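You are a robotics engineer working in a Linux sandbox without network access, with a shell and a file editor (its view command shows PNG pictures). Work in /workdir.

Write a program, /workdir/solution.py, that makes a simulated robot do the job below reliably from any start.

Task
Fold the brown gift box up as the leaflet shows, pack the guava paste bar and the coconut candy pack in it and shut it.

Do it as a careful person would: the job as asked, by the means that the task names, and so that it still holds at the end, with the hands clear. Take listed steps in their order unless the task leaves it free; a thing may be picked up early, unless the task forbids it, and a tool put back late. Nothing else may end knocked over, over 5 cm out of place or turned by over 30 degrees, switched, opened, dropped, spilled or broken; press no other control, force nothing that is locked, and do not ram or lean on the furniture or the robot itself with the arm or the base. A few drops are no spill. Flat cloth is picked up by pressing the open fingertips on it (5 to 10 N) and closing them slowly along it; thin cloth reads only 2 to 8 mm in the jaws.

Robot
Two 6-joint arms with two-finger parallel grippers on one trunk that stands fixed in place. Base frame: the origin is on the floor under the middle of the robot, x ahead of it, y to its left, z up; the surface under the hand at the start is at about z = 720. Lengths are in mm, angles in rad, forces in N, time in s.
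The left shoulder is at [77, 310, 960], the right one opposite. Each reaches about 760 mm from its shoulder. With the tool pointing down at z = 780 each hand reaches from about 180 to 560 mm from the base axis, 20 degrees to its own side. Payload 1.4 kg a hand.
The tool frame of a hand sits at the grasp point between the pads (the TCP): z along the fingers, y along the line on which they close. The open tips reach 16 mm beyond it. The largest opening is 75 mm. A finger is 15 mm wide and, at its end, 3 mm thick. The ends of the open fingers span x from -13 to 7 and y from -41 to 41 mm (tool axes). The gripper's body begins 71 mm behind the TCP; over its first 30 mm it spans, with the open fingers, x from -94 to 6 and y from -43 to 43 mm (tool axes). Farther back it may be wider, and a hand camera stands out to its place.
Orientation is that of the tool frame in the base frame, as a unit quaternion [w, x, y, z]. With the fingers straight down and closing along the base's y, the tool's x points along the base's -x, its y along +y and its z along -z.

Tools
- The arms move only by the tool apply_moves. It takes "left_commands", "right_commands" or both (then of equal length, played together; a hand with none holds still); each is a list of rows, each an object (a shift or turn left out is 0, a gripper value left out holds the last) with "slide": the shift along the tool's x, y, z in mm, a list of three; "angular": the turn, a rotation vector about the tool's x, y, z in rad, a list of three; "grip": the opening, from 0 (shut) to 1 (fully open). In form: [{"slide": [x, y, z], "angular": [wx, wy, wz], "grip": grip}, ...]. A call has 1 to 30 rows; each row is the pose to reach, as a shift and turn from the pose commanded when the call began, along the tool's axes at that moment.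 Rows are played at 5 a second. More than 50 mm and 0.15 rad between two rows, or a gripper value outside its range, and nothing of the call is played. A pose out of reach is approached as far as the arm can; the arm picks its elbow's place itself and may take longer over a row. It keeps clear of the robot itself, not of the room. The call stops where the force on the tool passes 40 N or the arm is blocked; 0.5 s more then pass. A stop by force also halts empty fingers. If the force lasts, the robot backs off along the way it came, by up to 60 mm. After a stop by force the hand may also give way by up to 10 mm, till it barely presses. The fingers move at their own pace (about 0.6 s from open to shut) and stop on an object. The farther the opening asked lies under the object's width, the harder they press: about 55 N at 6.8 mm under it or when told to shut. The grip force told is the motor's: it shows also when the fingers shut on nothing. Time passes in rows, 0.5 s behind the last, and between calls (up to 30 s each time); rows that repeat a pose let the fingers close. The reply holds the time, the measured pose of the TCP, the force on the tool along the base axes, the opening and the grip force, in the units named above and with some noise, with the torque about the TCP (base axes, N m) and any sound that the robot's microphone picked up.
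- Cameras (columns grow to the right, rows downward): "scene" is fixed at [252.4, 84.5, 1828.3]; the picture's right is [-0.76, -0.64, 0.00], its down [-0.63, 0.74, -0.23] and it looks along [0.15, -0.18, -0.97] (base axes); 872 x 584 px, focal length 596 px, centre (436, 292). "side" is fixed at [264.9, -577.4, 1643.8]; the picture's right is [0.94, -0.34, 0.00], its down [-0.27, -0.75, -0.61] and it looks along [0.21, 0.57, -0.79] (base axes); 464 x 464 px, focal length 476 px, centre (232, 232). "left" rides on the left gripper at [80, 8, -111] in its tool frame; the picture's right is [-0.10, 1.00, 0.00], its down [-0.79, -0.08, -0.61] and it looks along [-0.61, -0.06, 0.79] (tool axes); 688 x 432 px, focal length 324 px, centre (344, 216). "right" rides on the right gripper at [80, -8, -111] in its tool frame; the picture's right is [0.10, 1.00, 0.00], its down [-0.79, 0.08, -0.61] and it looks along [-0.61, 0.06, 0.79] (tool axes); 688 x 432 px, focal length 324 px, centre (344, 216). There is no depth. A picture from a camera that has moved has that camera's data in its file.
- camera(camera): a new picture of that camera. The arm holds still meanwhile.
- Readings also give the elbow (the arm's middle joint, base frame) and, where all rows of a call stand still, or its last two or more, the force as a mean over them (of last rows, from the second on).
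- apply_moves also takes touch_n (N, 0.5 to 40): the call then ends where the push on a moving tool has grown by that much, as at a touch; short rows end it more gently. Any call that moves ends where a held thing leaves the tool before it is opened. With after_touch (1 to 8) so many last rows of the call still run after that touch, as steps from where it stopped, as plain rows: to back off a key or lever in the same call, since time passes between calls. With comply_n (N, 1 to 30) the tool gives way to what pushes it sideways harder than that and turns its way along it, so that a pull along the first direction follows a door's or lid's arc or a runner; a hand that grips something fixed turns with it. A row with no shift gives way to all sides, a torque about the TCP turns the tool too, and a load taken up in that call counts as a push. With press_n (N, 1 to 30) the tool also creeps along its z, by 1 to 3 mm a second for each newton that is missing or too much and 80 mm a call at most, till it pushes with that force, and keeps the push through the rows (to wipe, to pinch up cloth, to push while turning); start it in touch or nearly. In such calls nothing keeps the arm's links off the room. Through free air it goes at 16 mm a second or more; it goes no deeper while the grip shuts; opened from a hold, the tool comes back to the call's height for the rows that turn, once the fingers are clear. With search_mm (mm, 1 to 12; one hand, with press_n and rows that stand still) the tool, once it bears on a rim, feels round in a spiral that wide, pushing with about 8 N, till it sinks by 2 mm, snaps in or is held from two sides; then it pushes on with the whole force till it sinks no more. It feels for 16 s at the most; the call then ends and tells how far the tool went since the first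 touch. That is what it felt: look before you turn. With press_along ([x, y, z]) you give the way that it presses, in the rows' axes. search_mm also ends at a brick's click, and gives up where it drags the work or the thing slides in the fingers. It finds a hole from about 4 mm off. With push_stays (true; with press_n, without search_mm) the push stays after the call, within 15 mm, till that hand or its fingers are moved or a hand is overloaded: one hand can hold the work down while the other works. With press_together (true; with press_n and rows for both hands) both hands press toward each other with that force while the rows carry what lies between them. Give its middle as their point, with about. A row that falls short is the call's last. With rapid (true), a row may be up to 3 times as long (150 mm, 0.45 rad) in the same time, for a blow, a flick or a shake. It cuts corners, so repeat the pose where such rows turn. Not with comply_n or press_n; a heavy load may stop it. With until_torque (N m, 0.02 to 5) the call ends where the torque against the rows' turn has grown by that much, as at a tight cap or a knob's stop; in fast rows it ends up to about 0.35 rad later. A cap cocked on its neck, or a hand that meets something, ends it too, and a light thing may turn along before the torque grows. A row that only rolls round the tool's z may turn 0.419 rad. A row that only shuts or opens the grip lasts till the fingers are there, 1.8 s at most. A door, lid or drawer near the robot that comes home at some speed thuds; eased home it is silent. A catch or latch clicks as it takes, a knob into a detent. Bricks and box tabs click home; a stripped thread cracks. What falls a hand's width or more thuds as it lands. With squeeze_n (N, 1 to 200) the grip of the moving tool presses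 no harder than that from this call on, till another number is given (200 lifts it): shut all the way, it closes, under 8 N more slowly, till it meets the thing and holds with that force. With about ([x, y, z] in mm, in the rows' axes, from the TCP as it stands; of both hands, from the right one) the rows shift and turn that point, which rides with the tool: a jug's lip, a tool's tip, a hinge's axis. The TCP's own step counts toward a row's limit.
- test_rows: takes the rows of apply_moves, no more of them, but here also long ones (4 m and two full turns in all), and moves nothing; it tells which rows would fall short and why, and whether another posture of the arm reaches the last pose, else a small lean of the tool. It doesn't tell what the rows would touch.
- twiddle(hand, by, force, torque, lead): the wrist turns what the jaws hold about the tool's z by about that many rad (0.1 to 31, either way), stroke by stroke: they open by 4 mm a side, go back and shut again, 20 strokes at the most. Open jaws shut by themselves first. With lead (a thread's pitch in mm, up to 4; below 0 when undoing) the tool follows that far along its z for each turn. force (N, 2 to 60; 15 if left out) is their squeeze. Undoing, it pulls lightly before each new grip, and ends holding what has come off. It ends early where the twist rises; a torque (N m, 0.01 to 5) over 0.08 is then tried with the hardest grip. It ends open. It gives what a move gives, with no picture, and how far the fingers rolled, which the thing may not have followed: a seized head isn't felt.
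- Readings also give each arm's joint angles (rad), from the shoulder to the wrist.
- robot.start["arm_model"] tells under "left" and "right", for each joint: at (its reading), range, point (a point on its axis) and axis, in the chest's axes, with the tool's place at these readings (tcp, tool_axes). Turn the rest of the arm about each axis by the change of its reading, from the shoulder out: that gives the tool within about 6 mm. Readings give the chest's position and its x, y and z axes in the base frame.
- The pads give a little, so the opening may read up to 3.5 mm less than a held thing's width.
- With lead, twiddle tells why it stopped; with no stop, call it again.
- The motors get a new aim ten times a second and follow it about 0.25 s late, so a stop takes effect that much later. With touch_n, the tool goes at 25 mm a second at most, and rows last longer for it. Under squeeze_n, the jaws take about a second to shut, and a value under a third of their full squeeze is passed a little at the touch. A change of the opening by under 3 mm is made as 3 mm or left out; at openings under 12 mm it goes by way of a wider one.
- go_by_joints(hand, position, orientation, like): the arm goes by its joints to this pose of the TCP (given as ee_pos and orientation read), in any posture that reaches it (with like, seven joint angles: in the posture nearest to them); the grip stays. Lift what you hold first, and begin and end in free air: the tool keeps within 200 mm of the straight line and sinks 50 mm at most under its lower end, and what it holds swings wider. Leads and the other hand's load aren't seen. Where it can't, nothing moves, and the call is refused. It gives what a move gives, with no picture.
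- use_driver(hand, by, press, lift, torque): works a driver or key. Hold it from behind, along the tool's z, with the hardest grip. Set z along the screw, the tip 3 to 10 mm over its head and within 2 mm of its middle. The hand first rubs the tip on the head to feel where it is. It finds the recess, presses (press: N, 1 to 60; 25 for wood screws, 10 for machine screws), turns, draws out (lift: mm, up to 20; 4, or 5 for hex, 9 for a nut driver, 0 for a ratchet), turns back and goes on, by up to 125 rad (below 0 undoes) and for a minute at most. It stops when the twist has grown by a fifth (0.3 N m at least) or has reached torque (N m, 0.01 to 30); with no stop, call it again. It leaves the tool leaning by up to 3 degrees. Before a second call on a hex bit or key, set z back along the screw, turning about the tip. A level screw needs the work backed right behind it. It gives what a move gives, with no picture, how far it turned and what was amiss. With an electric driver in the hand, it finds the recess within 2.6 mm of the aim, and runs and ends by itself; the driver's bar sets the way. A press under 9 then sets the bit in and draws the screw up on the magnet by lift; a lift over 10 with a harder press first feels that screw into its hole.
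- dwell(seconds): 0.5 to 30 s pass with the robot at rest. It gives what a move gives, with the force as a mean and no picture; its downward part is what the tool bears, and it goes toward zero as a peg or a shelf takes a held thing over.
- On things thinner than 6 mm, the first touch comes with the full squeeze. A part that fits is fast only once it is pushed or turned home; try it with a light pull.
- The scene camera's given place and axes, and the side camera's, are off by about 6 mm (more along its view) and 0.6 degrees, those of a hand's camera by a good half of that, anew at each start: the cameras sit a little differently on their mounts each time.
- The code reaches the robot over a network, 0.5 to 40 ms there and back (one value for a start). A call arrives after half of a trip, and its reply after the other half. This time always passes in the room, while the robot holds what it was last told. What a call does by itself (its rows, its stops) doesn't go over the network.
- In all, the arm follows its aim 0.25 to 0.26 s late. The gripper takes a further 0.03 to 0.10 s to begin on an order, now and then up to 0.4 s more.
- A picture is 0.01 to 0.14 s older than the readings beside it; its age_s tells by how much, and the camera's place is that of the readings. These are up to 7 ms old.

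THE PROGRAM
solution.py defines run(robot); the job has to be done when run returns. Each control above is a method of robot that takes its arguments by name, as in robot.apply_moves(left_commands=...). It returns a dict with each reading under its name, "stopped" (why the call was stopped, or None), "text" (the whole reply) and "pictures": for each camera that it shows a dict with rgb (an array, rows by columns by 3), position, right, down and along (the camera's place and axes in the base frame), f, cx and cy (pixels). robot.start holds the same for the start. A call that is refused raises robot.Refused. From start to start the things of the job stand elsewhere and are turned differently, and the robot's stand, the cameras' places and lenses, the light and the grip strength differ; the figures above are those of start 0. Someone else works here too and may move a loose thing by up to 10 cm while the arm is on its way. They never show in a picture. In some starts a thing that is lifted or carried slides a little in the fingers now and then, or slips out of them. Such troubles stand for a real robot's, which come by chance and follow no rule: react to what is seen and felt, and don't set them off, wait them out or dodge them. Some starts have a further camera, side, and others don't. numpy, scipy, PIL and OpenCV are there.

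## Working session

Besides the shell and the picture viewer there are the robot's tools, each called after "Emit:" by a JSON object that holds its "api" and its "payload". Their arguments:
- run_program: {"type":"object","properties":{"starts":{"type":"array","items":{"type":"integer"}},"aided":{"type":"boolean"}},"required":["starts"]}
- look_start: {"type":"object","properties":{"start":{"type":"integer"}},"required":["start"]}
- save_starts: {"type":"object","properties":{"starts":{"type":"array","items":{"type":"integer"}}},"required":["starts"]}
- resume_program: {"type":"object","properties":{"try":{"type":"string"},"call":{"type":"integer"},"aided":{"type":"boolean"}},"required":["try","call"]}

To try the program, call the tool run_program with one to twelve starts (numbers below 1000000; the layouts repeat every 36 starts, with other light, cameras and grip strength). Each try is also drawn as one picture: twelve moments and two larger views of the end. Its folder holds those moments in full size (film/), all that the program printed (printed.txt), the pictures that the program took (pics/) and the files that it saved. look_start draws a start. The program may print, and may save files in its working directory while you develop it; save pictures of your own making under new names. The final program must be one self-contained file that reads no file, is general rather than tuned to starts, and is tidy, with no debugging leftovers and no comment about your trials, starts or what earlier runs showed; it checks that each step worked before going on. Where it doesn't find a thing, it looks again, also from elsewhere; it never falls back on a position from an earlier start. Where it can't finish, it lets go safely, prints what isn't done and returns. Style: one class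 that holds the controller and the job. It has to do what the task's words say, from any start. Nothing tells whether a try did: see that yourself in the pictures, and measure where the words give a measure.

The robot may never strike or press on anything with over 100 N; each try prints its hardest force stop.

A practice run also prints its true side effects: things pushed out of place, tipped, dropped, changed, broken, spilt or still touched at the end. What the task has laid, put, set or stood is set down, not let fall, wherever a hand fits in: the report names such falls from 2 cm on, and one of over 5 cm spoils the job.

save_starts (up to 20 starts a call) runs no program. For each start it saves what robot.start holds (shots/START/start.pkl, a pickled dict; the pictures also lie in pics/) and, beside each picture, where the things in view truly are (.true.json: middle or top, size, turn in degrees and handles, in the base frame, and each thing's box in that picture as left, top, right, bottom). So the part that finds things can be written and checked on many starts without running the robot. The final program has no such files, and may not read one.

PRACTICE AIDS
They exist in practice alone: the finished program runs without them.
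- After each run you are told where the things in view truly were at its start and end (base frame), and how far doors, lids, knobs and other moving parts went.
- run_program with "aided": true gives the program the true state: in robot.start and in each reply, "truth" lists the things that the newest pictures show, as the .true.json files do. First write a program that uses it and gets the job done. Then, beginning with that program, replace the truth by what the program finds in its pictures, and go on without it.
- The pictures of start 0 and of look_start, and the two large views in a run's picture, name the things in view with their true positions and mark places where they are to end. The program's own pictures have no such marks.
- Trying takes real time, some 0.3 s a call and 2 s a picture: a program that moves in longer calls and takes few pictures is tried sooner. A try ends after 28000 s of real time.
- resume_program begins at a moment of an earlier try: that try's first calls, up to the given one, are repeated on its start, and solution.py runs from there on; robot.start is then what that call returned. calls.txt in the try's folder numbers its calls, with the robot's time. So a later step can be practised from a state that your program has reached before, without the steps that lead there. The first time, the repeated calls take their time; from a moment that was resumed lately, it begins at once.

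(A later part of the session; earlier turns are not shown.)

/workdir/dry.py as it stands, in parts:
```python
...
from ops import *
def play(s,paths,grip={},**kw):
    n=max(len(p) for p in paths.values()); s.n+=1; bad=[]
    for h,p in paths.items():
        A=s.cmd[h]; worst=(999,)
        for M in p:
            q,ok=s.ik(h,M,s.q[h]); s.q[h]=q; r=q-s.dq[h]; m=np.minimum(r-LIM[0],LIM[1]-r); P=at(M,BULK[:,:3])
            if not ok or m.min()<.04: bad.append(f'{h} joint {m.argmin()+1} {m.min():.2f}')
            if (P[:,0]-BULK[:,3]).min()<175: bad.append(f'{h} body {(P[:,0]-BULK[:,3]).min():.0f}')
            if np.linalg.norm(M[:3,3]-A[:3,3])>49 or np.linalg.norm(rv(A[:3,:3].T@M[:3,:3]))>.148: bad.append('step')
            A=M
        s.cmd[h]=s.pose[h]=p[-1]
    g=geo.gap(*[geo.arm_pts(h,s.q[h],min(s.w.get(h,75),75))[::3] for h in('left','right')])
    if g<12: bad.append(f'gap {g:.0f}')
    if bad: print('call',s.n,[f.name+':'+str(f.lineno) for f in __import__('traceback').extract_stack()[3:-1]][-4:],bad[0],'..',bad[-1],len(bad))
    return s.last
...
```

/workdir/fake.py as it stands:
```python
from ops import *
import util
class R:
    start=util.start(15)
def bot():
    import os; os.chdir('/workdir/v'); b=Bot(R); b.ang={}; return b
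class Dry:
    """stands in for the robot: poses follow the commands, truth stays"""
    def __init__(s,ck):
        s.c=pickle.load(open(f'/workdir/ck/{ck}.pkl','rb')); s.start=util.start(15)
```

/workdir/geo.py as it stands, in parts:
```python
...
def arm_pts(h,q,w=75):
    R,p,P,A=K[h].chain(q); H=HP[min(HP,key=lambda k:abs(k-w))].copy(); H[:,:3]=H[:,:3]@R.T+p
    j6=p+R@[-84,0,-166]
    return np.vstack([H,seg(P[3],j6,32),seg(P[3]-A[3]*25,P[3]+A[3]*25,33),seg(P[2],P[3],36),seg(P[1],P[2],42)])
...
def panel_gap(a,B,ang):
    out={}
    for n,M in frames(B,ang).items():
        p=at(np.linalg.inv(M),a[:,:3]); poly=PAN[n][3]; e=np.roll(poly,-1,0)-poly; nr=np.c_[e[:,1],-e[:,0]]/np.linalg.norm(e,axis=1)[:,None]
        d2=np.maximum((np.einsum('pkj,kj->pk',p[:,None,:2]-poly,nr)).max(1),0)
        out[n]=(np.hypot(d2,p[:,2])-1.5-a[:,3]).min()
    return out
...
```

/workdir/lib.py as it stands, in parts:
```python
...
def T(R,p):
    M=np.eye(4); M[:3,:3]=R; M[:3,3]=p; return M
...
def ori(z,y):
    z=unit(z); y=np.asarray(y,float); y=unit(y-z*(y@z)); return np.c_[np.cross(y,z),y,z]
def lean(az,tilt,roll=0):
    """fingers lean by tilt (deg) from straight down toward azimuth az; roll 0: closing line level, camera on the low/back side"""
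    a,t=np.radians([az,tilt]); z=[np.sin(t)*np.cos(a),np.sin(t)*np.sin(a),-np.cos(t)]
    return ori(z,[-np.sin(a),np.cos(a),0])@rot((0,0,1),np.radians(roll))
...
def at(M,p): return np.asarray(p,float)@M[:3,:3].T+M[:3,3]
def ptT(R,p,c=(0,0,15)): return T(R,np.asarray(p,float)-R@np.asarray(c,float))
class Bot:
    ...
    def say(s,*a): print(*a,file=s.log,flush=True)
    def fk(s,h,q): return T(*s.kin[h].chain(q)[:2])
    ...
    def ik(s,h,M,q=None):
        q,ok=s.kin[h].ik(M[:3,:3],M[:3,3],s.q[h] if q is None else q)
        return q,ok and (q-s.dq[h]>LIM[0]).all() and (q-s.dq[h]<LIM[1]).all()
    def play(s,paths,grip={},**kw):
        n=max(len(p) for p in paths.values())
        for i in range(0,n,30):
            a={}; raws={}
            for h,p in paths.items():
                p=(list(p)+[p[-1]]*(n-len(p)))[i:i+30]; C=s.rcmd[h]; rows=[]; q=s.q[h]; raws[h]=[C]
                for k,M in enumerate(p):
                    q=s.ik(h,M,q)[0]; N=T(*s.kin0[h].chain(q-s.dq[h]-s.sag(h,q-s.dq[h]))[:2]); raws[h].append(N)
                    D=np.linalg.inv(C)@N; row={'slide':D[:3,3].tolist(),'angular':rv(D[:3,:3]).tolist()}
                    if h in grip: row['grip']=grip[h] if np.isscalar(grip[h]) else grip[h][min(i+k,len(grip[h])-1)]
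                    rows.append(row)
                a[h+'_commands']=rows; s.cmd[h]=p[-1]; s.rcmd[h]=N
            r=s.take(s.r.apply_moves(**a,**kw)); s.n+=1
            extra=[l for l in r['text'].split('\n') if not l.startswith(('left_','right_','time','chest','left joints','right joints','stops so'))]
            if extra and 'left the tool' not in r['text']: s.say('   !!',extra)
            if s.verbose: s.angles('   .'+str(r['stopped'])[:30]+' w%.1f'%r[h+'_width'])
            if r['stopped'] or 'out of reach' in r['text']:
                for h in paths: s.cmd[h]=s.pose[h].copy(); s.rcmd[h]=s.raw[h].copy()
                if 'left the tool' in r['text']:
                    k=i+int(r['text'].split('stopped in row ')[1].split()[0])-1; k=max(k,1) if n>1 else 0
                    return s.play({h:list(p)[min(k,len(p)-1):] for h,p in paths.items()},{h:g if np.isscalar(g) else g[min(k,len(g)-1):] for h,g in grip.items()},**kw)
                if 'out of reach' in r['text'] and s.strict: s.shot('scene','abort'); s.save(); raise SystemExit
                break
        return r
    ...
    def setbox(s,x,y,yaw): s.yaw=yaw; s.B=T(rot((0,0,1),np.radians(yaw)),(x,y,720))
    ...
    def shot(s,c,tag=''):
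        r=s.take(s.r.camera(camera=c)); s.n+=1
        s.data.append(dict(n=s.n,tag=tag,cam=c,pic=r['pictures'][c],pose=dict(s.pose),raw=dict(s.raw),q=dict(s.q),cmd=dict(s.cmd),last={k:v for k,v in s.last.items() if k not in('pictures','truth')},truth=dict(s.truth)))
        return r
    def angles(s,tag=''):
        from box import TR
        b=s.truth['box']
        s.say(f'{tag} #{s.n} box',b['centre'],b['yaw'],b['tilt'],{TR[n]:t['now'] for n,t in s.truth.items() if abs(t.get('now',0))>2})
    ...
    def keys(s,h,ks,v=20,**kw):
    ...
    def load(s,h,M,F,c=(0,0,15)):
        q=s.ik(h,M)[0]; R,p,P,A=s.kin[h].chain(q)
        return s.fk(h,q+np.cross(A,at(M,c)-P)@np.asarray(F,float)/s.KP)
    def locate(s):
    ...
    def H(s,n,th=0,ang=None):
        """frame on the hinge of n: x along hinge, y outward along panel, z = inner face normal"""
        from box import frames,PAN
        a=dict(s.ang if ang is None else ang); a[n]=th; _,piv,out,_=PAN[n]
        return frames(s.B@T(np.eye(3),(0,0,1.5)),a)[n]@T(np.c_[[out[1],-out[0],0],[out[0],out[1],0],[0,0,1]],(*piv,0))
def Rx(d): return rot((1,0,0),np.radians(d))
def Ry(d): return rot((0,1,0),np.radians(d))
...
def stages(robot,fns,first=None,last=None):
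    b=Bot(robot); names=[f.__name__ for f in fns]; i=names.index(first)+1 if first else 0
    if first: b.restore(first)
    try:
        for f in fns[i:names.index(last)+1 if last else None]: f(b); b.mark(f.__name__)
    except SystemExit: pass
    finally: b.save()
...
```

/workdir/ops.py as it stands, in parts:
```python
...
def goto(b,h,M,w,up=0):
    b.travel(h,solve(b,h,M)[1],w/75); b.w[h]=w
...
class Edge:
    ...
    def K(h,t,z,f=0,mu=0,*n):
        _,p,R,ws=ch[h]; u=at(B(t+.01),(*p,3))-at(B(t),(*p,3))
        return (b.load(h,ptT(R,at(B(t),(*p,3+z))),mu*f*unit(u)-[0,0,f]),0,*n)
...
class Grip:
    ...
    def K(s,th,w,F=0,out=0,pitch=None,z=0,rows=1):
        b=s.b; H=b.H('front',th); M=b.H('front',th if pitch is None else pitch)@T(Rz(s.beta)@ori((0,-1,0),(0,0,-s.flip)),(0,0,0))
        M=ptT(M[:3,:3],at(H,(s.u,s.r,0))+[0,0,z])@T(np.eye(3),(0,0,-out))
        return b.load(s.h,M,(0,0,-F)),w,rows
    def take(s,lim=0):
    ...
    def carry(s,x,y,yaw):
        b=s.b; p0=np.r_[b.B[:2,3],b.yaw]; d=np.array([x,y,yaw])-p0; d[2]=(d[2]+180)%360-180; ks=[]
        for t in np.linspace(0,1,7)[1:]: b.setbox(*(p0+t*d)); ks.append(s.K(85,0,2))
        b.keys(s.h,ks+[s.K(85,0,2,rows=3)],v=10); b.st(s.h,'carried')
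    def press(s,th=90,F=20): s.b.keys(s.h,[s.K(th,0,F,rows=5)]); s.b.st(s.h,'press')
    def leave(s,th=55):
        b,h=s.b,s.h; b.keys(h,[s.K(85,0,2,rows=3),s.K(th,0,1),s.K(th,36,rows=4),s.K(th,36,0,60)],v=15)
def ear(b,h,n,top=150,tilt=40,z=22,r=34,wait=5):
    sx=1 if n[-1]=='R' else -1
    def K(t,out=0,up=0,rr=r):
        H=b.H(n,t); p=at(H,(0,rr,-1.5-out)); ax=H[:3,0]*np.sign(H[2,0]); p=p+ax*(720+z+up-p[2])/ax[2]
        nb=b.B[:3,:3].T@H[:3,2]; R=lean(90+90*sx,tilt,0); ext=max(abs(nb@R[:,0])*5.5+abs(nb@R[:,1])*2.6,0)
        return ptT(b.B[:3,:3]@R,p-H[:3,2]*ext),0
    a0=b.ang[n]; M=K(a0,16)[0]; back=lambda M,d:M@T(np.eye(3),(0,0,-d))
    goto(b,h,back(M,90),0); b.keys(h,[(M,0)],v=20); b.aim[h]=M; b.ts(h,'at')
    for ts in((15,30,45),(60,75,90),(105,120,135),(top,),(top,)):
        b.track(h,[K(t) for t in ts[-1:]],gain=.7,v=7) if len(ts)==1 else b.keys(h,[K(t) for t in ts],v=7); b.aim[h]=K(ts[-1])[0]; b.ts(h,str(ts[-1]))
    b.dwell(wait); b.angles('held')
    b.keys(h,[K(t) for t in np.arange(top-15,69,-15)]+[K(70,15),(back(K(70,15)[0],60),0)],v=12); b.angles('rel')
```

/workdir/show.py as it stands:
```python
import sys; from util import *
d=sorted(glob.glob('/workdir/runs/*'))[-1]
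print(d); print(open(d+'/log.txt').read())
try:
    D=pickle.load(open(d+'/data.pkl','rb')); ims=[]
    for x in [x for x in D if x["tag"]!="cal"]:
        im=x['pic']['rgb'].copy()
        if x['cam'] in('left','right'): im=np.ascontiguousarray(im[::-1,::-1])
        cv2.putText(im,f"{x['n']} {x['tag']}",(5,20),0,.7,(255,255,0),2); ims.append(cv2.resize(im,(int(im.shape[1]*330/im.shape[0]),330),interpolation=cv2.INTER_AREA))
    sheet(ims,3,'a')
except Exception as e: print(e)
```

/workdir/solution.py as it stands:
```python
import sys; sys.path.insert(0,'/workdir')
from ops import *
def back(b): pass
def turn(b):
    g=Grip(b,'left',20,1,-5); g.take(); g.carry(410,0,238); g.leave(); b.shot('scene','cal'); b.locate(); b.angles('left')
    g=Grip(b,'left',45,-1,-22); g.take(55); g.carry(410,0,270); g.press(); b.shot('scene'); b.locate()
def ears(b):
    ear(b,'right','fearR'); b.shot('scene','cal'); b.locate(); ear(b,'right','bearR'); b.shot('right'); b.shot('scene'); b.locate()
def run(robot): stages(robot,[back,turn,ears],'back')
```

```bash
cd /workdir; python3 - <<'E'
s=open('ops.py').read()
s=s.replace("        return b.load(s.h,M,(0,0,-F)),w,rows","        s.M=M; return b.fk(s.h,b.ik(s.h,b.load(s.h,M,(0,0,-F)))[0]+s.bias),w,rows\n    bias=0\n    def trim(s,th,z=1.5,n=2):\n        b,h=s.b,s.h\n        for i in range(n):\n            s.K(th,0,z=z); s.bias=s.bias+b.ik(h,s.M)[0]-b.ik(h,b.pose[h])[0]; b.keys(h,[s.K(th,0,z=z,rows=4)]); b.aim[h]=s.M; b.ts(h,'trim')")
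s=s.replace("ks+[s.K(85,0,2,rows=3)],v=10); b.st(s.h,'carried')","ks+[s.K(85,0,z=1.5,rows=3)],v=10); s.trim(85)")
s=s.replace("b,h=s.b,s.h; b.keys(h,[s.K(85,0,2,rows=3),s.K(th,0,1)","b,h=s.b,s.h; b.keys(h,[s.K(85,0,2,rows=3)]); s.bias=0; b.keys(h,[s.K(th,0,1)")
s=s.replace("s.b.st(s.h,'press')","s.b.aim[s.h]=s.M; s.b.ts(s.h,'press')")
open('ops.py','w').write(s)
E
sed -i 's/410,0,238/445,0,238/; s/410,0,270/430,0,270/; s/take(55)/take(60)/' solution.py; python3 dry.py
```

```text
mark turn
mark ears
```

Emit:
{"api": "resume_program", "payload": {"try": "032_start15", "call": 62, "aided": true}}

```text
start 15: the program ran to its end; ended at 219 s after 40 calls; force stops 0; side effects: sweets box front is still touched; picture: runs/039_start15/film.png
truly, at the start (base frame, mm): brown gift box middle [361.0, -76.0, 721.0], turned -96.0 degrees; guava paste bar middle [310.0, 324.0, 730.0], turned -55.0 degrees; brown gift box inside top [365.0, -77.0, 723.0], turned -96.0 degrees; coconut candy pack middle [317.0, -425.0, 729.0], turned -29.0 degrees; brown gift box left wall top middle [378.0, 78.0, 721.0], turned to -0.0 degrees (shut 90.0, open 0.0); brown gift box left front ear middle [292.0, 40.0, 721.0], turned to -0.0 degrees (shut 90.0, open 0.0); brown gift box left inner wall middle [382.0, 111.0, 721.0], turned to -0.0 degrees (shut 90.0, open 0.0); brown gift box left outer wall middle [374.0, 43.0, 721.0], turned to -0.0 degrees (shut 90.0, open 0.0); brown gift box right outer wall middle [347.0, -195.0, 721.0], turned to -0.0 degrees (shut 90.0, open 0.0); brown gift box right wall top middle [343.0, -230.0, 721.0], turned to -0.0 degrees (shut 90.0, open 0.0); brown gift box right inner wall middle [340.0, -264.0, 721.0], turned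 to -0.0 degrees (shut 90.0, open 0.0); brown gift box left back ear middle [454.0, 22.0, 721.0], turned to 0.0 degrees (shut 90.0, open 0.0); brown gift box right front ear middle [268.0, -174.0, 721.0], turned to -0.0 degrees (shut 90.0, open 0.0); brown gift box right back ear middle [430.0, -192.0, 721.0], turned to 0.0 degrees (shut 90.0, open 0.0); brown gift box front wall middle [279.0, -67.0, 721.0], turned to 0.0 degrees (shut 90.0, open 0.0); brown gift box back wall middle [443.0, -85.0, 721.0], turned to -0.0 degrees (shut 90.0, open 0.0)
truly, at the end (base frame, mm): brown gift box middle [426.0, 13.0, 721.0], turned -85.0 degrees; guava paste bar middle [310.0, 324.0, 730.0], turned -55.0 degrees; brown gift box inside top [430.0, 13.0, 723.0], turned -85.0 degrees; coconut candy pack middle [317.0, -425.0, 729.0], turned -29.0 degrees; brown gift box left front ear middle [367.0, 116.0, 752.0], turned to 0.0 degrees (shut 90.0, open 0.0); brown gift box front wall middle [375.0, 9.0, 753.0], turned to 91.5 degrees (shut 90.0, open 0.0); brown gift box right inner wall middle [441.0, -175.0, 722.0], turned to -0.0 degrees (shut 90.0, open 0.0); brown gift box right wall top middle [438.0, -141.0, 722.0], turned to -0.0 degrees (shut 90.0, open 0.0); brown gift box right outer wall middle [435.0, -107.0, 722.0], turned to 0.2 degrees (shut 90.0, open 0.0); brown gift box right back ear middle [485.0, -79.0, 757.0], turned to 58.3 degrees (shut 90.0, open 0.0); brown gift box left outer wall middle [416.0, 133.0, 722.0], turned to 0.2 degrees (shut 90.0, open 0.0); brown gift box right front ear middle [405.0, -74.0, 751.0], turned to 89.0 degrees (shut 90.0, open 0.0); brown gift box left wall top middle [414.0, 167.0, 722.0], turned to -0.0 degrees (shut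 90.0, open 0.0); brown gift box right lid wing middle [546.0, -78.0, 816.0], turned to -1.3 degrees (shut 90.0, open 0.0); brown gift box left back ear middle [485.0, 126.0, 747.0], turned to -1.4 degrees (shut 90.0, open 0.0); brown gift box back wall middle [494.0, 18.0, 748.0], turned to 57.8 degrees (shut 90.0, open 0.0)
truly, parts that move: brown gift box left wall top turns from 90 (shut) to 0 (open) degrees: -0 at the start, -0 to -0 on the way, -0 at the end; brown gift box left front ear turns from 90 (shut) to 0 (open) degrees: -0 at the start, -0 to -0 on the way, 0 at the end; brown gift box left inner wall turns from 90 (shut) to 0 (open) degrees: -0 at the start, -0 to -0 on the way, -0 at the end; brown gift box left outer wall turns from 90 (shut) to 0 (open) degrees: -0 at the start, -0 to 0.3 on the way, 0.2 at the end; brown gift box right outer wall turns from 90 (shut) to 0 (open) degrees: -0 at the start, -0 to 0.4 on the way, 0.2 at the end; brown gift box right wall top turns from 90 (shut) to 0 (open) degrees: -0 at the start, -0 to -0 on the way, -0 at the end; brown gift box right inner wall turns from 90 (shut) to 0 (open) degrees: -0 at the start, -0 to -0 on the way, -0 at the end; brown gift box left back ear turns from 90 (shut) to 0 (open) degrees: 0 at the start, -1.4 to 0 on the way, -1.4 at the end
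```

```bash
cd /workdir; python3 show.py | cut -c1-140
```

```text
/workdir/runs/039_start15
grip #65 left pt [-20.  -89.8  21. ] err [-0.  -0.2  1.9] rot [ 0.4  0.  -0.3] F [1.5 0.3 1.2] w 2.5
      #65 box [387.0, 8.0, 722.0] -176.0 0 {'front': 23.8, 'back': 76.0, 'tuck': 20.8}
up #66 left pt [-20.  -50.5  45.1] err [-0.   5.5 17.7] rot [ 1.9 -0.2 -0.3] F [ 1.1 -0.5  6.2] w 2.5
      #66 box [387.0, 8.0, 721.0] -177.0 0 {'front': 87.9, 'back': 75.8, 'tuck': 20.8}
trim #68 left pt [-19.6 -52.2  48.1] off aim [0.4 3.  3.3] push [-0.3 -1.1 -0.7] w 2.5
      #68 box [450.0, 0.0, 723.0] -122.0 1 {'front': 82.1, 'back': 70.7, 'tuck': 20.8}
trim #69 left pt [-19.7 -53.3  48.3] off aim [0.3 1.8 3.4] push [-0.  -0.9 -2. ] w 2.5
      #69 box [449.0, 1.0, 723.0] -122.0 1 {'front': 82.5, 'back': 70.7, 'tuck': 20.8}
left #72 box [452.0, 0.0, 721.0] -122.0 0 {'front': 45.1, 'back': 70.4, 'tuck': 20.8}
grip #75 left pt [-44.9 -68.5  40.9] err [0.1 4.  3.1] rot [ 1.4 -0.1 -0.5] F [-0.2 -0.7  0.9] w 2.5
      #75 box [456.0, -2.0, 723.0] -121.0 2 {'front': 56.8, 'back': 69.9, 'tuck': 20.8}
up #76 left pt [-44.6 -51.8  42.9] err [ 2.9 12.2 15.9] rot [ 3.2 -1.  -0.3] F [-1.1 -3.4  5.2] w 2.5
      #76 box [451.0, 0.0, 721.0] -121.0 0 {'front': 88.8, 'back': 70.0, 'tuck': 20.8}
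trim #78 left pt [-43.9 -50.3  47.1] off aim [1.1 4.8 2.3] push [-0.  -1.1 -0. ] w 2.5
      #78 box [437.0, -3.0, 724.0] -90.0 2 {'front': 80.9, 'back': 69.0, 'tuck': 20.8}
trim #79 left pt [-42.6 -52.6  47.5] off aim [2.4 2.5 2.6] push [ 0.  -1.2 -0.9] w 2.5
      #79 box [435.0, -3.0, 724.0] -90.0 2 {'front': 81.0, 'back': 69.0, 'tuck': 20.8}
press #80 left pt [-47.5 -58.6  40.9] off aim [-2.5 -7.1 -2.6] push [ -0.1  -1.  -19.6] w 2.5
      #80 box [427.0, -1.0, 721.0] -90.0 0 {'front': 89.6, 'back': 69.2, 'tuck': 20.8}
== mark turn call 81
at #83 right pt [118.6 -70.9  24.9] off aim [-0.4  0.9  2.9] push [-1.4  0.5 -2.5] w 0.0
      #83 box [427.0, -1.0, 721.0] -90.0 0 {'front': 89.6, 'back': 69.2, 'tuck': 20.8}
45 #84 right pt [114.4 -43.5  22.6] off aim [  0.9 -11.4   0.6] push [-1.4  1.6 -2.4] w 0.0
      #84 box [427.0, -1.0, 721.0] -90.0 0 {'fearR': 32.0, 'front': 89.7, 'back': 69.2, 'tuck': 20.8}
90 #85 right pt [ 94.3 -27.   21.3] off aim [ 3.6 -9.3 -0.7] push [-1.1  1.1 -1.8] w 0.0
      #85 box [427.0, -1.0, 721.0] -89.0 0 {'fearR': 82.8, 'front': 89.7, 'back': 69.2, 'tuck': 20.8}
135 #86 right pt [ 71.9 -23.2  20.7] off aim [ 6.5 -0.1 -1.4] push [-1.9  0.4 -1.3] w 0.0
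      #86 box [427.0, -1.0, 721.0] -89.0 0 {'fearR': 130.8, 'front': 89.8, 'back': 69.2, 'tuck': 20.8}
150 #87 right pt [ 59.4 -27.7  20.5] off aim [ 0.9  1.9 -1.5] push [-0.9 -0.4  0.3] w 0.0
      #87 box [427.0, -1.0, 722.0] -89.0 0 {'fearR': 151.1, 'front': 89.8, 'back': 69.2, 'tuck': 20.8}
150 #88 right pt [ 59.3 -28.   20.7] off aim [ 0.8  1.6 -1.3] push [-0.3 -0.7  1.1] w 0.0
      #88 box [427.0, -1.0, 722.0] -89.0 0 {'fearR': 151.5, 'front': 89.8, 'back': 69.2, 'tuck': 20.8}
held #89 box [427.0, -1.0, 722.0] -89.0 0 {'fearR': 151.6, 'front': 89.7, 'back': 69.2, 'tuck': 20.8}
rel #90 box [427.0, -1.0, 722.0] -89.0 0 {'fearR': 89.0, 'front': 89.7, 'back': 69.2, 'tuck': 20.8}
at #93 right pt [136.3 106.1  37.8] off aim [17.9 23.9 17. ] push [-4.4 -0.3 -6.3] w 0.0
      #93 box [427.0, 0.0, 721.0] -89.0 0 {'fearR': 89.0, 'front': 89.8, 'back': 61.8, 'wingR': -3.4, 'tuck': 20.8}
45 #94 right pt [123.1  62.   30.1] off aim [ 9.  23.6  9.5] push [-2.5 -1.4 -3.1] w 0.0
      #94 box [426.0, 1.0, 721.0] -89.0 0 {'fearR': 88.9, 'bearR': 13.0, 'front': 90.0, 'back': 75.6, 'tuck': 20.8}
90 #95 right pt [115.5  55.5  34.1] off aim [24.8 32.6 12.1] push [-6.2 -1.1 -6.5] w 0.0
      #95 box [427.0, 4.0, 721.0] -88.0 0 {'fearR': 88.9, 'bearR': 22.1, 'front': 90.3, 'back': 79.1, 'tuck': 20.8}
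135 #96 right pt [95.7 66.8 38.1] off aim [31.  36.9 15.1] push [-7.9 -1.2 -7.7] w 0.0
      #96 box [428.0, 11.0, 721.0] -85.0 0 {'fearR': 88.9, 'bearR': 22.7, 'front': 91.2, 'back': 76.7, 'tuck': 20.8}
150 #97 right pt [41.1 11.5 11.4] off aim [-16.8 -25.7 -11.6] push [-0.6 -0.6  1. ] w 0.0
      #97 box [426.0, 13.0, 721.0] -85.0 0 {'fearR': 99.0, 'bearR': 110.9, 'front': 91.6, 'back': 65.8, 'tuck': 20.8}
150 #98 right pt [56.3 15.6 17.8] off aim [ -1.6 -21.6  -5.1] push [0.2 2.4 0.5] w 0.0
      #98 box [426.0, 13.0, 721.0] -85.0 0 {'fearR': 89.0, 'bearR': 93.3, 'front': 91.5, 'back': 58.0, 'tuck': 20.8}
held #99 box [426.0, 13.0, 721.0] -85.0 0 {'fearR': 89.0, 'bearR': 93.2, 'front': 91.5, 'back': 57.5, 'tuck': 20.8}
rel #100 box [426.0, 13.0, 721.0] -85.0 0 {'fearR': 89.0, 'bearR': 58.3, 'front': 91.5, 'back': 57.8, 'tuck': 20.8}
== mark ears call 102
```

```bash
cd /workdir; python3 - <<'E'
s=open('ops.py').read()
i=s.index('def ear('); s=s[:i]+'''def back_off(M,d): return M@T(np.eye(3),(0,0,-d))
def ear(b,h,n,top=150,z=22,r=34,wait=5):
    sx=1 if n[-1]=='R' else -1
    def K(t,out=0):
        H=b.H(n,t); p=at(H,(0,r,-1.5-out)); ax=H[:3,0]*np.sign(H[2,0]); p=p+ax*(720+z-p[2])/ax[2]
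        R=b.B[:3,:3]@(lean(90+90*sx,40,0) if n[0]=='f' else lean(90+sx*np.interp(t,(30,140),(90,42)),57,90*sx))
        nb=H[:3,2]; return ptT(R,p-nb*(abs(nb@R[:,0])*5.5+abs(nb@R[:,1])*2.6)),0
    a0=b.ang[n]; M=K(a0,14)[0]
    goto(b,h,back_off(M,70),0); b.keys(h,[(M,0)],v=20); b.aim[h]=M; b.ts(h,'at'); b.ang[n]=None
    b.keys(h,[K(t) for t in range(15,136,15)],v=7); b.aim[h]=K(135)[0]; b.ts(h,'135')
    for i in range(2): b.track(h,[K(top)],gain=.7,v=7)
    b.dwell(wait); b.ts(h,'held')
    b.keys(h,[K(t) for t in np.arange(top-15,69,-15)]+[K(70,10),(back_off(K(70,10)[0],60),0)],v=12); b.angles('rel'); b.ang[n]=88
def upright(b,h,sx):
    def K(t,out=0): return b.B@ptT(lean(90+90*sx,63,90*sx),at(np.linalg.inv(b.B)@b.H('back',t),(sx*68,38,-7.5-out))),0
    M=K(55,12)[0]; goto(b,h,back_off(M,90),0); b.ang['back']=None; b.keys(h,[(M,0)],v=20)
    b.keys(h,[K(t) for t in(65,80,92,92)],v=6); b.aim[h]=K(92)[0]; b.ts(h,'upright'); b.keys(h,[K(80),K(68),K(65,5),(back_off(K(65,5)[0],90),0)],v=6); b.angles('rel'); b.ang['back']=77
def side(b,h,t,g):
    sx=1 if t=='R' else -1; H=b.H('outer'+t,0); e=lambda a:np.array([np.cos(np.radians(a)),np.sin(np.radians(a))])
    def K(p,tilt,w,upper=True,beta=20,y=-10,rows=1):
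        R=Rx(-tilt)@Ry(sx*beta)@ori((0,0,-1),(0,-sx,0)) if 0 else Rx(-tilt)@Ry(sx*beta)@ori((0,0,-1),(0,sx*FL,0))
        return H@ptT(R,(-sx*y,*p),(0,(-1 if upper else 1)*sx*FL*w/2,15)),w,rows
    P=lambda a,be,r=35:63*e(a)+7*e(a+be/2)+r*e(a+be)
    goto(b,h,K((150,70),55,0,y=-25)[0],0)
    b.keys(g.h,[g.K(88,0,z=1.5,rows=4),g.K(90,0,z=32)],v=8); b.angles('lifted')
    for n in('outer','top','inner'): b.ang[n+t]=None
    b.keys(h,[K((150,15),63,0,y=-25,beta=10),K((145,7),63,0,y=-25,beta=10),K((100,7),63,0,y=-25,beta=10),K((100,20),63,0,y=-25,beta=10)],v=12); b.ts(h,'under')
    b.keys(g.h,[g.K(78,0,z=1.5),g.K(78,0,20,rows=5)],v=8); b.angles('down')
    for As in((15,25,35,45),(55,65,75),(85,90)):
        b.keys(h,[K(P(a,.6*a)+3*e(1.6*a-90),np.interp(a,(50,90),(63,48)),0) for a in As],v=8); b.aim[h]=b.cmd[h]; b.ts(h,str(As[-1]))
    b.keys(g.h,[g.K(90,0,20,rows=4)]); b.shot(h,'up'); b.shot('scene','up')
    def S(be,zl,rows=2):
        p=P(90,be)+1.5*e(be); d=np.array([1.5,zl])-p; return K(p,np.degrees(np.arctan2(-d[1],d[0])),np.linalg.norm(d),rows=rows)
    for ks in(((60,45),(75,45)),((90,45),(105,44)),((120,42),(135,39)),((150,35),(165,30))):
        b.track(h,[S(*k) for k in ks],gain=.6,v=8); b.ts(h,str(ks[-1][0]))
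    b.shot(h,'165')
    b.keys(h,[(S(178,28)[0],8,4)]); b.ts(h,'8'); b.keys(h,[(S(178,28)[0],0,5)]); b.ts(h,'0'); b.say(b.last['text'][-200:])
    b.keys(h,[(S(178,28)[0],35,4)]); b.angles('open'); b.keys(h,[(back_off(S(178,28)[0],70),35)]); b.angles('out'); b.shot(h,'done')
FL=-1
'''
open('ops.py','w').write(s)
s=open('lib.py').read()
s=s.replace("a=dict(s.ang if ang is None else ang); a[n]=th","a={k:v or 0 for k,v in (s.ang if ang is None else ang).items()}; a[n]=th")
open('lib.py','w').write(s)
s=open('dry.py').read()
s=s.replace("            A=M\n","""            A=M
            if k%2==0:
                a=geo.arm_pts(h,q,min(s.w.get(h,75),75)); a=a[np.linalg.norm(a[:,:3]-at(M,(0,0,15)),axis=1)>62][::2]
                G=geo.panel_gap(a,s.B@T(np.eye(3),(0,0,1.5)),{n:v if v is not None else KEEP.get(n,0) for n,v in s.ang.items()})
                G={n:v for n,v in G.items() if s.ang.get(n,0) is not None and not(n[:3] in('top','inn') and s.ang.get('outer'+n[-1],0) is None)}; G['table']=(a[:,2]-a[:,3]).min()-720; n=min(G,key=G.get)
                if G[n]<5: bad.append(f'{h} near {n} {G[n]:.0f}')
""").replace("for M in p:","for k,M in enumerate(p):").replace("def play(","KEEP={'back':70}\ndef play(")
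open('dry.py','w').write(s)
E
cat > solution.py <<'E'
import sys; sys.path.insert(0,'/workdir')
from ops import *
def turn(b): pass
def ears(b):
    ear(b,'right','bearR'); b.shot('scene','cal'); b.locate(); ear(b,'right','fearR'); upright(b,'right',1); b.shot('scene'); b.locate()
def lock(b):
    g=Grip(b,'left',45,-1,-22); side(b,'right','R',g); b.shot('scene'); b.locate()
def run(robot): stages(robot,[turn,ears,lock],'turn')
E
python3 dry.py
python3 - <<'E'
import sys; sys.path.insert(0,'/workdir')
from fake import *
b=bot(); b.setbox(0,0,0)
for sx in(1,-1):
  H=b.H('outer'+'LR'[sx>0],0); print(H[:3,:3].round(1).tolist()); print((H[:3,:3]@Ry(sx*20)@ori((0,0,-1),(0,-sx,0))).T.round(2).tolist())
E
```

```text
call 84 ['ears:5', 'ear:142', 'keys:121'] right near fearR 1 .. right near fearR 1 1
call 85 ['ears:5', 'ear:143', '_track:187', 'keys:121'] right near fearR 2 .. right near fearR 2 1
call 86 ['ears:5', 'ear:143', '_track:187', 'keys:121'] right near fearR 5 .. right near fearR 5 1
call 87 ['ears:5', 'ear:145', 'keys:121'] right near fearR 0 .. right near fearR 3 2
call 95 ['ears:5', 'upright:148', 'keys:121'] right near wingR -1 .. right near wingR -1 1
call 96 ['ears:5', 'upright:149', 'keys:121'] right near wingR -8 .. right near wingR -5 5
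call 97 ['ears:5', 'upright:149', 'keys:121'] right near wingR -3 .. right near wingR -4 5
mark ears
call 99 ['lock:7', 'side:157', 'keys:121'] left near front 4 .. left near front 4 1
mark lock
[[0.0, 1.0, 0.0], [-1.0, 0.0, 0.0], [0.0, 0.0, 1.0]]
[[0.0, -0.94, -0.34], [-1.0, 0.0, 0.0], [0.0, 0.34, -0.94]]
[[0.0, -1.0, 0.0], [1.0, 0.0, 0.0], [0.0, 0.0, 1.0]]
[[0.0, -0.94, -0.34], [-1.0, 0.0, 0.0], [0.0, 0.34, -0.94]]
```

```bash
cd /workdir; sed -i 's/(90,42)),57,90/(90,52)),53,90/; s/(sx\*68,38,-7.5-out)/(sx*76,32,-7.5-out)/' ops.py; python3 dry.py
```

```text
call 96 ['ears:5', 'upright:149', 'keys:121'] right near wingR -4 .. right near wingR 3 3
call 97 ['ears:5', 'upright:149', 'keys:121'] right near wingR 3 .. right near wingR 4 5
mark ears
call 99 ['lock:7', 'side:157', 'keys:121'] left near front 4 .. left near front 4 1
mark lock
```

Emit:
{"api": "resume_program", "payload": {"try": "039_start15", "call": 81, "aided": true}}

```text
start 15: the program ran to its end; ended at 262 s after 45 calls; force stops 0; side effects: sweets box front is still touched; picture: runs/040_start15/film.png
truly, at the start (base frame, mm): brown gift box middle [361.0, -76.0, 721.0], turned -96.0 degrees; guava paste bar middle [310.0, 324.0, 730.0], turned -55.0 degrees; brown gift box inside top [365.0, -77.0, 723.0], turned -96.0 degrees; coconut candy pack middle [317.0, -425.0, 729.0], turned -29.0 degrees; brown gift box left wall top middle [378.0, 78.0, 721.0], turned to -0.0 degrees (shut 90.0, open 0.0); brown gift box left front ear middle [292.0, 40.0, 721.0], turned to -0.0 degrees (shut 90.0, open 0.0); brown gift box left inner wall middle [382.0, 111.0, 721.0], turned to -0.0 degrees (shut 90.0, open 0.0); brown gift box left outer wall middle [374.0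, 43.0, 721.0], turned to -0.0 degrees (shut 90.0, open 0.0); brown gift box right outer wall middle [347.0, -195.0, 721.0], turned to -0.0 degrees (shut 90.0, open 0.0); brown gift box right wall top middle [343.0, -230.0, 721.0], turned to -0.0 degrees (shut 90.0, open 0.0); brown gift box right inner wall middle [340.0, -264.0, 721.0], turned to -0.0 degrees (shut 90.0, open 0.0); brown gift box left back ear middle [454.0, 22.0, 721.0], turned to 0.0 degrees (shut 90.0, open 0.0); brown gift box right front ear middle [268.0, -174.0, 721.0], turned to -0.0 degrees (shut 90.0, open 0.0); brown gift box right back ear middle [430.0, -192.0, 721.0], turned to 0.0 degrees (shut 90.0, open 0.0); brown gift box front wall middle [279.0, -67.0, 721.0], turned to 0.0 degrees (shut 90.0, open 0.0); brown gift box back wall middle [443.0, -85.0, 721.0], turned to -0.0 degrees (shut 90.0, open 0.0)
truly, at the end (base frame, mm): brown gift box middle [426.0, 1.0, 721.0], turned -90.0 degrees; guava paste bar middle [310.0, 324.0, 730.0], turned -55.0 degrees; brown gift box inside top [430.0, 1.0, 723.0], turned -90.0 degrees; coconut candy pack middle [317.0, -425.0, 729.0], turned -29.0 degrees; brown gift box right inner wall middle [427.0, -103.0, 792.0], turned to 57.9 degrees (shut 90.0, open 0.0); brown gift box left front ear middle [373.0, 108.0, 752.0], turned to 0.0 degrees (shut 90.0, open 0.0); brown gift box front wall middle [374.0, 0.0, 753.0], turned to 89.0 degrees (shut 90.0, open 0.0); brown gift box right front ear middle [398.0, -85.0, 752.0], turned to 88.8 degrees (shut 90.0, open 0.0); brown gift box right wall top middle [427.0, -129.0, 772.0], turned to 41.4 degrees (shut 90.0, open 0.0); brown gift box right outer wall middle [427.0, -109.0, 745.0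], turned to 48.7 degrees (shut 90.0, open 0.0); brown gift box left outer wall middle [425.0, 121.0, 722.0], turned to 0.2 degrees (shut 90.0, open 0.0); brown gift box right back ear middle [468.0, -86.0, 758.0], turned to 85.0 degrees (shut 90.0, open 0.0); brown gift box left wall top middle [425.0, 155.0, 722.0], turned to -0.0 degrees (shut 90.0, open 0.0); brown gift box back wall middle [489.0, 1.0, 751.0], turned to 69.5 degrees (shut 90.0, open 0.0); brown gift box left back ear middle [488.0, 109.0, 749.0], turned to -1.3 degrees (shut 90.0, open 0.0); brown gift box right lid wing middle [518.0, -99.0, 827.0], turned to 0.1 degrees (shut 90.0, open 0.0)
truly, parts that move: brown gift box left wall top turns from 90 (shut) to 0 (open) degrees: -0 at the start, -0 to -0 on the way, -0 at the end; brown gift box left front ear turns from 90 (shut) to 0 (open) degrees: -0 at the start, -0 to -0 on the way, 0 at the end; brown gift box left inner wall turns from 90 (shut) to 0 (open) degrees: -0 at the start, -0 to -0 on the way, -0 at the end; brown gift box left outer wall turns from 90 (shut) to 0 (open) degrees: -0 at the start, -0 to 0.3 on the way, 0.2 at the end; brown gift box right outer wall turns from 90 (shut) to 0 (open) degrees: -0 at the start, -0 to 95.5 on the way, 48.7 at the end; brown gift box right wall top turns from 90 (shut) to 0 (open) degrees: -0 at the start, -0 to 78.3 on the way, 41.4 at the end; brown gift box right inner wall turns from 90 (shut) to 0 (open) degrees: -0 at the start, -0 to 102.7 on the way, 57.9 at the end; brown gift box left back ear turns from 90 (shut) to 0 (open) degrees: 0 at the start, -1.4 to 0 on the way, -1.3 at the end
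```

```bash
cd /workdir; python3 show.py | cut -c1-190
```

```text
/workdir/runs/040_start15
at #83 right pt [118.8  82.6  23.3] off aim [0.3 0.4 3.4] push [-1.   0.5 -0.7] w 0.0
      #83 box [427.0, -1.0, 721.0] -90.0 0 {'front': 89.6, 'back': 69.2, 'tuck': 20.8}
135 #84 right pt [65.4 27.8 18.6] off aim [ 2.2 -3.6 -3.8] push [-0.8  0.6 -0.1] w 0.0
      #84 box [427.0, -1.0, 721.0] -90.0 0 {'bearR': 126.7, 'front': 89.6, 'back': 73.9, 'tuck': 20.8}
held #87 right pt [57.4 37.5 22.9] off aim [-0.2 -0.1  0.1] push [-1.1  1.2 -0.8] w 0.0
      #87 box [427.0, -1.0, 721.0] -89.0 0 {'bearR': 146.3, 'front': 89.7, 'back': 66.1, 'tuck': 20.8}
rel #88 box [427.0, -1.0, 722.0] -89.0 0 {'bearR': 85.5, 'front': 89.7, 'back': 66.1, 'tuck': 20.8}
at #91 right pt [118.3 -68.4  24.9] off aim [-0.7  1.3  2.9] push [-1.1  0.3 -2.2] w 0.0
      #91 box [427.0, -1.0, 721.0] -89.0 0 {'bearR': 85.5, 'front': 89.7, 'back': 66.1, 'tuck': 20.8}
135 #92 right pt [ 71.5 -22.9  20.9] off aim [ 6.1  0.2 -1.1] push [-1.7  0.2 -1.2] w 0.0
      #92 box [427.0, -1.0, 722.0] -89.0 0 {'fearR': 130.8, 'bearR': 85.5, 'front': 89.8, 'back': 66.1, 'tuck': 20.8}
held #95 right pt [ 59.9 -28.1  20.6] off aim [ 1.4  1.4 -1.4] push [-0.8 -0.4  0.7] w 0.0
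      #95 box [427.0, -1.0, 722.0] -89.0 0 {'fearR': 151.3, 'bearR': 85.5, 'front': 89.8, 'back': 66.1, 'tuck': 20.8}
rel #96 box [427.0, 0.0, 722.0] -89.0 0 {'fearR': 88.8, 'bearR': 85.5, 'front': 89.8, 'back': 66.1, 'tuck': 20.8}
upright #99 right pt [77.6 61.4 29.8] off aim [ 1.6  3.5 -4. ] push [ 0.2 -0.7  0.5] w 0.0
      #99 box [427.0, -1.0, 722.0] -89.0 1 {'fearR': 88.8, 'bearR': 85.5, 'front': 90.5, 'back': 88.7, 'tuck': 20.8}
rel #100 box [427.0, 0.0, 722.0] -89.0 0 {'fearR': 88.8, 'bearR': 85.5, 'front': 89.8, 'back': 77.3, 'tuck': 20.8}
== mark ears call 101
lifted #103 box [428.0, -2.0, 737.0] -89.0 17 {'fearR': 88.8, 'bearR': 85.5, 'front': 71.3, 'back': 72.9, 'tuck': 20.8}
under #104 right pt [192.5 -22.8  18.6] off aim [116.3 -80.7 -15.1] push [-1.7 -0.2 -0.2] w 0.0
      #104 box [428.0, 2.0, 737.0] -89.0 17 {'outerR': 5.5, 'topR': 2.9, 'innerR': 2.5, 'fearR': 88.8, 'bearR': 85.5, 'front': 72.4, 'back': 72.4, 'tuck': 20.8}
down #105 box [428.0, 3.0, 722.0] -88.0 0 {'outerR': 10.5, 'topR': 5.8, 'innerR': 5.2, 'fearR': 88.8, 'bearR': 85.5, 'front': 77.4, 'back': 72.0, 'tuck': 20.8}
45 #106 right pt [151.7 -11.4  80.6] off aim [ 1.9 -1.4 -3.8] push [-1.   0.7  0.5] w 0.0
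      #106 box [428.0, 3.0, 722.0] -88.0 0 {'outerR': 46.3, 'topR': 7.8, 'innerR': 6.7, 'fearR': 88.8, 'bearR': 85.5, 'front': 77.3, 'back': 72.0, 'tuck': 20.8}
75 #107 right pt [ 90.7 -11.4  98.4] off aim [ 2.3 -1.4 -2.7] push [-0.4 -0.2  0.1] w 0.0
      #107 box [428.0, 3.0, 722.0] -88.0 0 {'outerR': 85.2, 'topR': 6.1, 'innerR': 5.2, 'fearR': 88.8, 'bearR': 87.6, 'front': 77.2, 'back': 72.0, 'tuck': 20.8}
90 #108 right pt [65.1 -8.2 91.9] off aim [ 6.8  1.8 -1.8] push [-3.6  0.9 -1.7] w 0.0
      #108 box [428.0, 3.0, 721.0] -88.0 0 {'outerR': 95.5, 'topR': 17.5, 'innerR': 11.8, 'fearR': 118.1, 'bearR': 107.1, 'front': 77.1, 'back': 72.0, 'tuck': 20.8}
75 #113 right pt [54.2 -6.1 86.8] off aim [-15.7   3.9  23.3] push [-0.3  2.7 -9.6] w 51.2
      #113 box [428.0, 3.0, 721.0] -88.0 0 {'outerR': 87.6, 'topR': 78.3, 'innerR': 14.2, 'fearR': 89.2, 'bearR': 95.4, 'front': 88.4, 'back': 70.8, 'tuck': 20.8}
105 #115 right pt [50.8 -6.1 74.3] off aim [-18.1   3.9  21. ] push [  0.3   5.  -14.7] w 44.0
      #115 box [428.0, 3.0, 721.0] -88.0 0 {'outerR': 89.0, 'topR': 75.7, 'innerR': 23.4, 'fearR': 89.4, 'bearR': 98.7, 'front': 88.5, 'back': 70.7, 'tuck': 20.8}
135 #117 right pt [56.  -2.3 52.9] off aim [-16.7   7.7  10.9] push [ 4.   2.5 -9.2] w 33.8
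      #117 box [428.0, 3.0, 721.0] -88.0 0 {'outerR': 88.6, 'topR': 64.3, 'innerR': 92.1, 'fearR': 89.3, 'bearR': 88.8, 'front': 88.6, 'back': 69.9, 'tuck': 20.8}
165 #119 right pt [62.  -0.9 41.2] off aim [-18.    9.1   9.4] push [ 4.5  1.2 -6.8] w 19.0
      #119 box [428.0, 3.0, 721.0] -88.0 0 {'outerR': 89.1, 'topR': 60.4, 'innerR': 102.7, 'fearR': 89.4, 'bearR': 89.0, 'front': 88.6, 'back': 69.7, 'tuck': 20.8}
8 #121 right pt [63.8 -0.4 39.8] off aim [-16.2   9.6   8. ] push [ 2.1  0.1 -2.1] w 7.8
      #121 box [428.0, 3.0, 721.0] -88.0 0 {'outerR': 89.1, 'topR': 58.6, 'innerR': 102.0, 'fearR': 89.4, 'bearR': 89.0, 'front': 88.7, 'back': 69.6, 'tuck': 20.8}
0 #122 right pt [66.7 -1.3 38.8] off aim [-13.4   8.7   7. ] push [ 1.8 -0.  -1.9] w 0.0
      #122 box [428.0, 3.0, 721.0] -88.0 0 {'outerR': 88.9, 'topR': 58.2, 'innerR': 99.8, 'fearR': 89.4, 'bearR': 89.0, 'front': 88.7, 'back': 69.6, 'tuck': 20.8}
bow: [204.1, -203.0, 1173.9]
right joints allow a turn about the tool's z of: [1.571, -0.698]
chest position: [-0.2, -0.2, 960.0]
chest axes: [[1.0, 0.0, 0.0003], [0.0, 1.0, 0.0], [-0.0003, 0.0, 1.0]]
open #123 box [428.0, 2.0, 721.0] -88.0 0 {'outerR': 89.0, 'topR': 58.1, 'innerR': 101.5, 'fearR': 89.4, 'bearR': 89.0, 'front': 88.8, 'back': 69.6, 'tuck': 20.8}
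out #124 box [426.0, 1.0, 721.0] -90.0 0 {'outerR': 48.7, 'topR': 41.4, 'innerR': 57.9, 'fearR': 88.8, 'bearR': 85.0, 'front': 89.0, 'back': 69.5, 'tuck': 20.8}
== mark lock call 126
```

```bash
cd /workdir; python3 - <<'E'
s=open('ops.py').read()
i=s.index("    for As in((15,25,35,45)"); j=s.index("    b.shot(h,'165')")
s=s[:i]+'''    b.keys(h,[K(P(a,10)+2*e(a+10-90),63,np.interp(a,(30,75),(0,60))) for a in range(15,90,5)]+[K(P(88,10)+(2,0),63,60)],v=8); b.aim[h]=b.cmd[h]; b.ts(h,'88')
    b.keys(g.h,[g.K(90,0,20,rows=4)]); b.angles('front'); b.shot(h,'up')
    def S(be,rows=2):
        p=P(90,be)+1.5*e(be); d=np.array([np.interp(be,(10,60,120,160),(24,8,3,1.5)),np.interp(be,(10,90,180),(48,42,28))])-p
        return K(p,np.degrees(np.arctan2(-d[1],d[0])),np.linalg.norm(d),rows=rows)
    for ks in((25,40),(55,70),(85,100),(115,130),(145,160)):
        b.track(h,[S(k) for k in ks],gain=.5,v=8); b.ts(h,str(ks[-1]))
'''+s[j:].replace("S(178,28)","S(178)").replace("; b.say(b.last['text'][-200:])","")
open('ops.py','w').write(s)
E
sed -i "s/lock\],'turn')/lock],'ears')/" solution.py; python3 dry.py
```

```text
call 103 ['lock:7', 'side:157', 'keys:121'] left near front 4 .. left near front 4 1
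mark lock
```

Emit:
{"api": "resume_program", "payload": {"try": "040_start15", "call": 101, "aided": true}}

```text
start 15: the program ran to its end; ended at 263 s after 24 calls; force stops 0; side effects: sweets box front is still touched; picture: runs/041_start15/film.png
truly, at the start (base frame, mm): brown gift box middle [361.0, -76.0, 721.0], turned -96.0 degrees; guava paste bar middle [310.0, 324.0, 730.0], turned -55.0 degrees; brown gift box inside top [365.0, -77.0, 723.0], turned -96.0 degrees; coconut candy pack middle [317.0, -425.0, 729.0], turned -29.0 degrees; brown gift box left wall top middle [378.0, 78.0, 721.0], turned to -0.0 degrees (shut 90.0, open 0.0); brown gift box left front ear middle [292.0, 40.0, 721.0], turned to -0.0 degrees (shut 90.0, open 0.0); brown gift box left inner wall middle [382.0, 111.0, 721.0], turned to -0.0 degrees (shut 90.0, open 0.0); brown gift box left outer wall middle [374.0, 43.0, 721.0], turned to -0.0 degrees (shut 90.0, open 0.0); brown gift box right outer wall middle [347.0, -195.0, 721.0], turned to -0.0 degrees (shut 90.0, open 0.0); brown gift box right wall top middle [343.0, -230.0, 721.0], turned to -0.0 degrees (shut 90.0, open 0.0); brown gift box right inner wall middle [340.0, -264.0, 721.0], turned to -0.0 degrees (shut 90.0, open 0.0); brown gift box left back ear middle [454.0, 22.0, 721.0], turned to 0.0 degrees (shut 90.0, open 0.0); brown gift box right front ear middle [268.0, -174.0, 721.0], turned to -0.0 degrees (shut 90.0, open 0.0); brown gift box right back ear middle [430.0, -192.0, 721.0], turned to 0.0 degrees (shut 90.0, open 0.0); brown gift box front wall middle [279.0, -67.0, 721.0], turned to 0.0 degrees (shut 90.0, open 0.0); brown gift box back wall middle [443.0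, -85.0, 721.0], turned to -0.0 degrees (shut 90.0, open 0.0)
truly, at the end (base frame, mm): brown gift box middle [429.0, 2.0, 721.0], turned -88.0 degrees; guava paste bar middle [310.0, 324.0, 730.0], turned -55.0 degrees; brown gift box inside top [433.0, 2.0, 723.0], turned -88.0 degrees; coconut candy pack middle [317.0, -425.0, 729.0], turned -29.0 degrees; brown gift box right inner wall middle [432.0, -98.0, 791.0], turned to 67.0 degrees (shut 90.0, open 0.0); brown gift box left front ear middle [373.0, 108.0, 752.0], turned to 0.0 degrees (shut 90.0, open 0.0); brown gift box front wall middle [377.0, 1.0, 753.0], turned to 89.0 degrees (shut 90.0, open 0.0); brown gift box right front ear middle [402.0, -84.0, 752.0], turned to 88.8 degrees (shut 90.0, open 0.0); brown gift box right wall top middle [433.0, -125.0, 774.0], turned to 35.6 degrees (shut 90.0, open 0.0); brown gift box right outer wall middle [432.0, -106.0, 746.0], turned to 51.6 degrees (shut 90.0, open 0.0); brown gift box left outer wall middle [425.0, 122.0, 722.0], turned to 0.2 degrees (shut 90.0, open 0.0); brown gift box right back ear middle [472.0, -83.0, 757.0], turned to 85.5 degrees (shut 90.0, open 0.0); brown gift box left wall top middle [424.0, 157.0, 722.0], turned to -0.0 degrees (shut 90.0, open 0.0); brown gift box back wall middle [491.0, 4.0, 751.0], turned to 70.2 degrees (shut 90.0, open 0.0); brown gift box left back ear middle [487.0, 112.0, 750.0], turned to -1.3 degrees (shut 90.0, open 0.0); brown gift box right lid wing middle [522.0, -95.0, 828.0], turned to 0.1 degrees (shut 90.0, open 0.0)
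truly, parts that move: brown gift box left wall top turns from 90 (shut) to 0 (open) degrees: -0 at the start, -0 to -0 on the way, -0 at the end; brown gift box left front ear turns from 90 (shut) to 0 (open) degrees: -0 at the start, -0 to -0 on the way, 0 at the end; brown gift box left inner wall turns from 90 (shut) to 0 (open) degrees: -0 at the start, -0 to -0 on the way, -0 at the end; brown gift box left outer wall turns from 90 (shut) to 0 (open) degrees: -0 at the start, -0 to 0.2 on the way, 0.2 at the end; brown gift box right outer wall turns from 90 (shut) to 0 (open) degrees: -0 at the start, -0 to 90.4 on the way, 51.6 at the end; brown gift box right wall top turns from 90 (shut) to 0 (open) degrees: -0 at the start, -0 to 71.3 on the way, 35.6 at the end; brown gift box right inner wall turns from 90 (shut) to 0 (open) degrees: -0 at the start, -0 to 123.3 on the way, 67 at the end; brown gift box left back ear turns from 90 (shut) to 0 (open) degrees: 0 at the start, -1.4 to 0 on the way, -1.3 at the end
```

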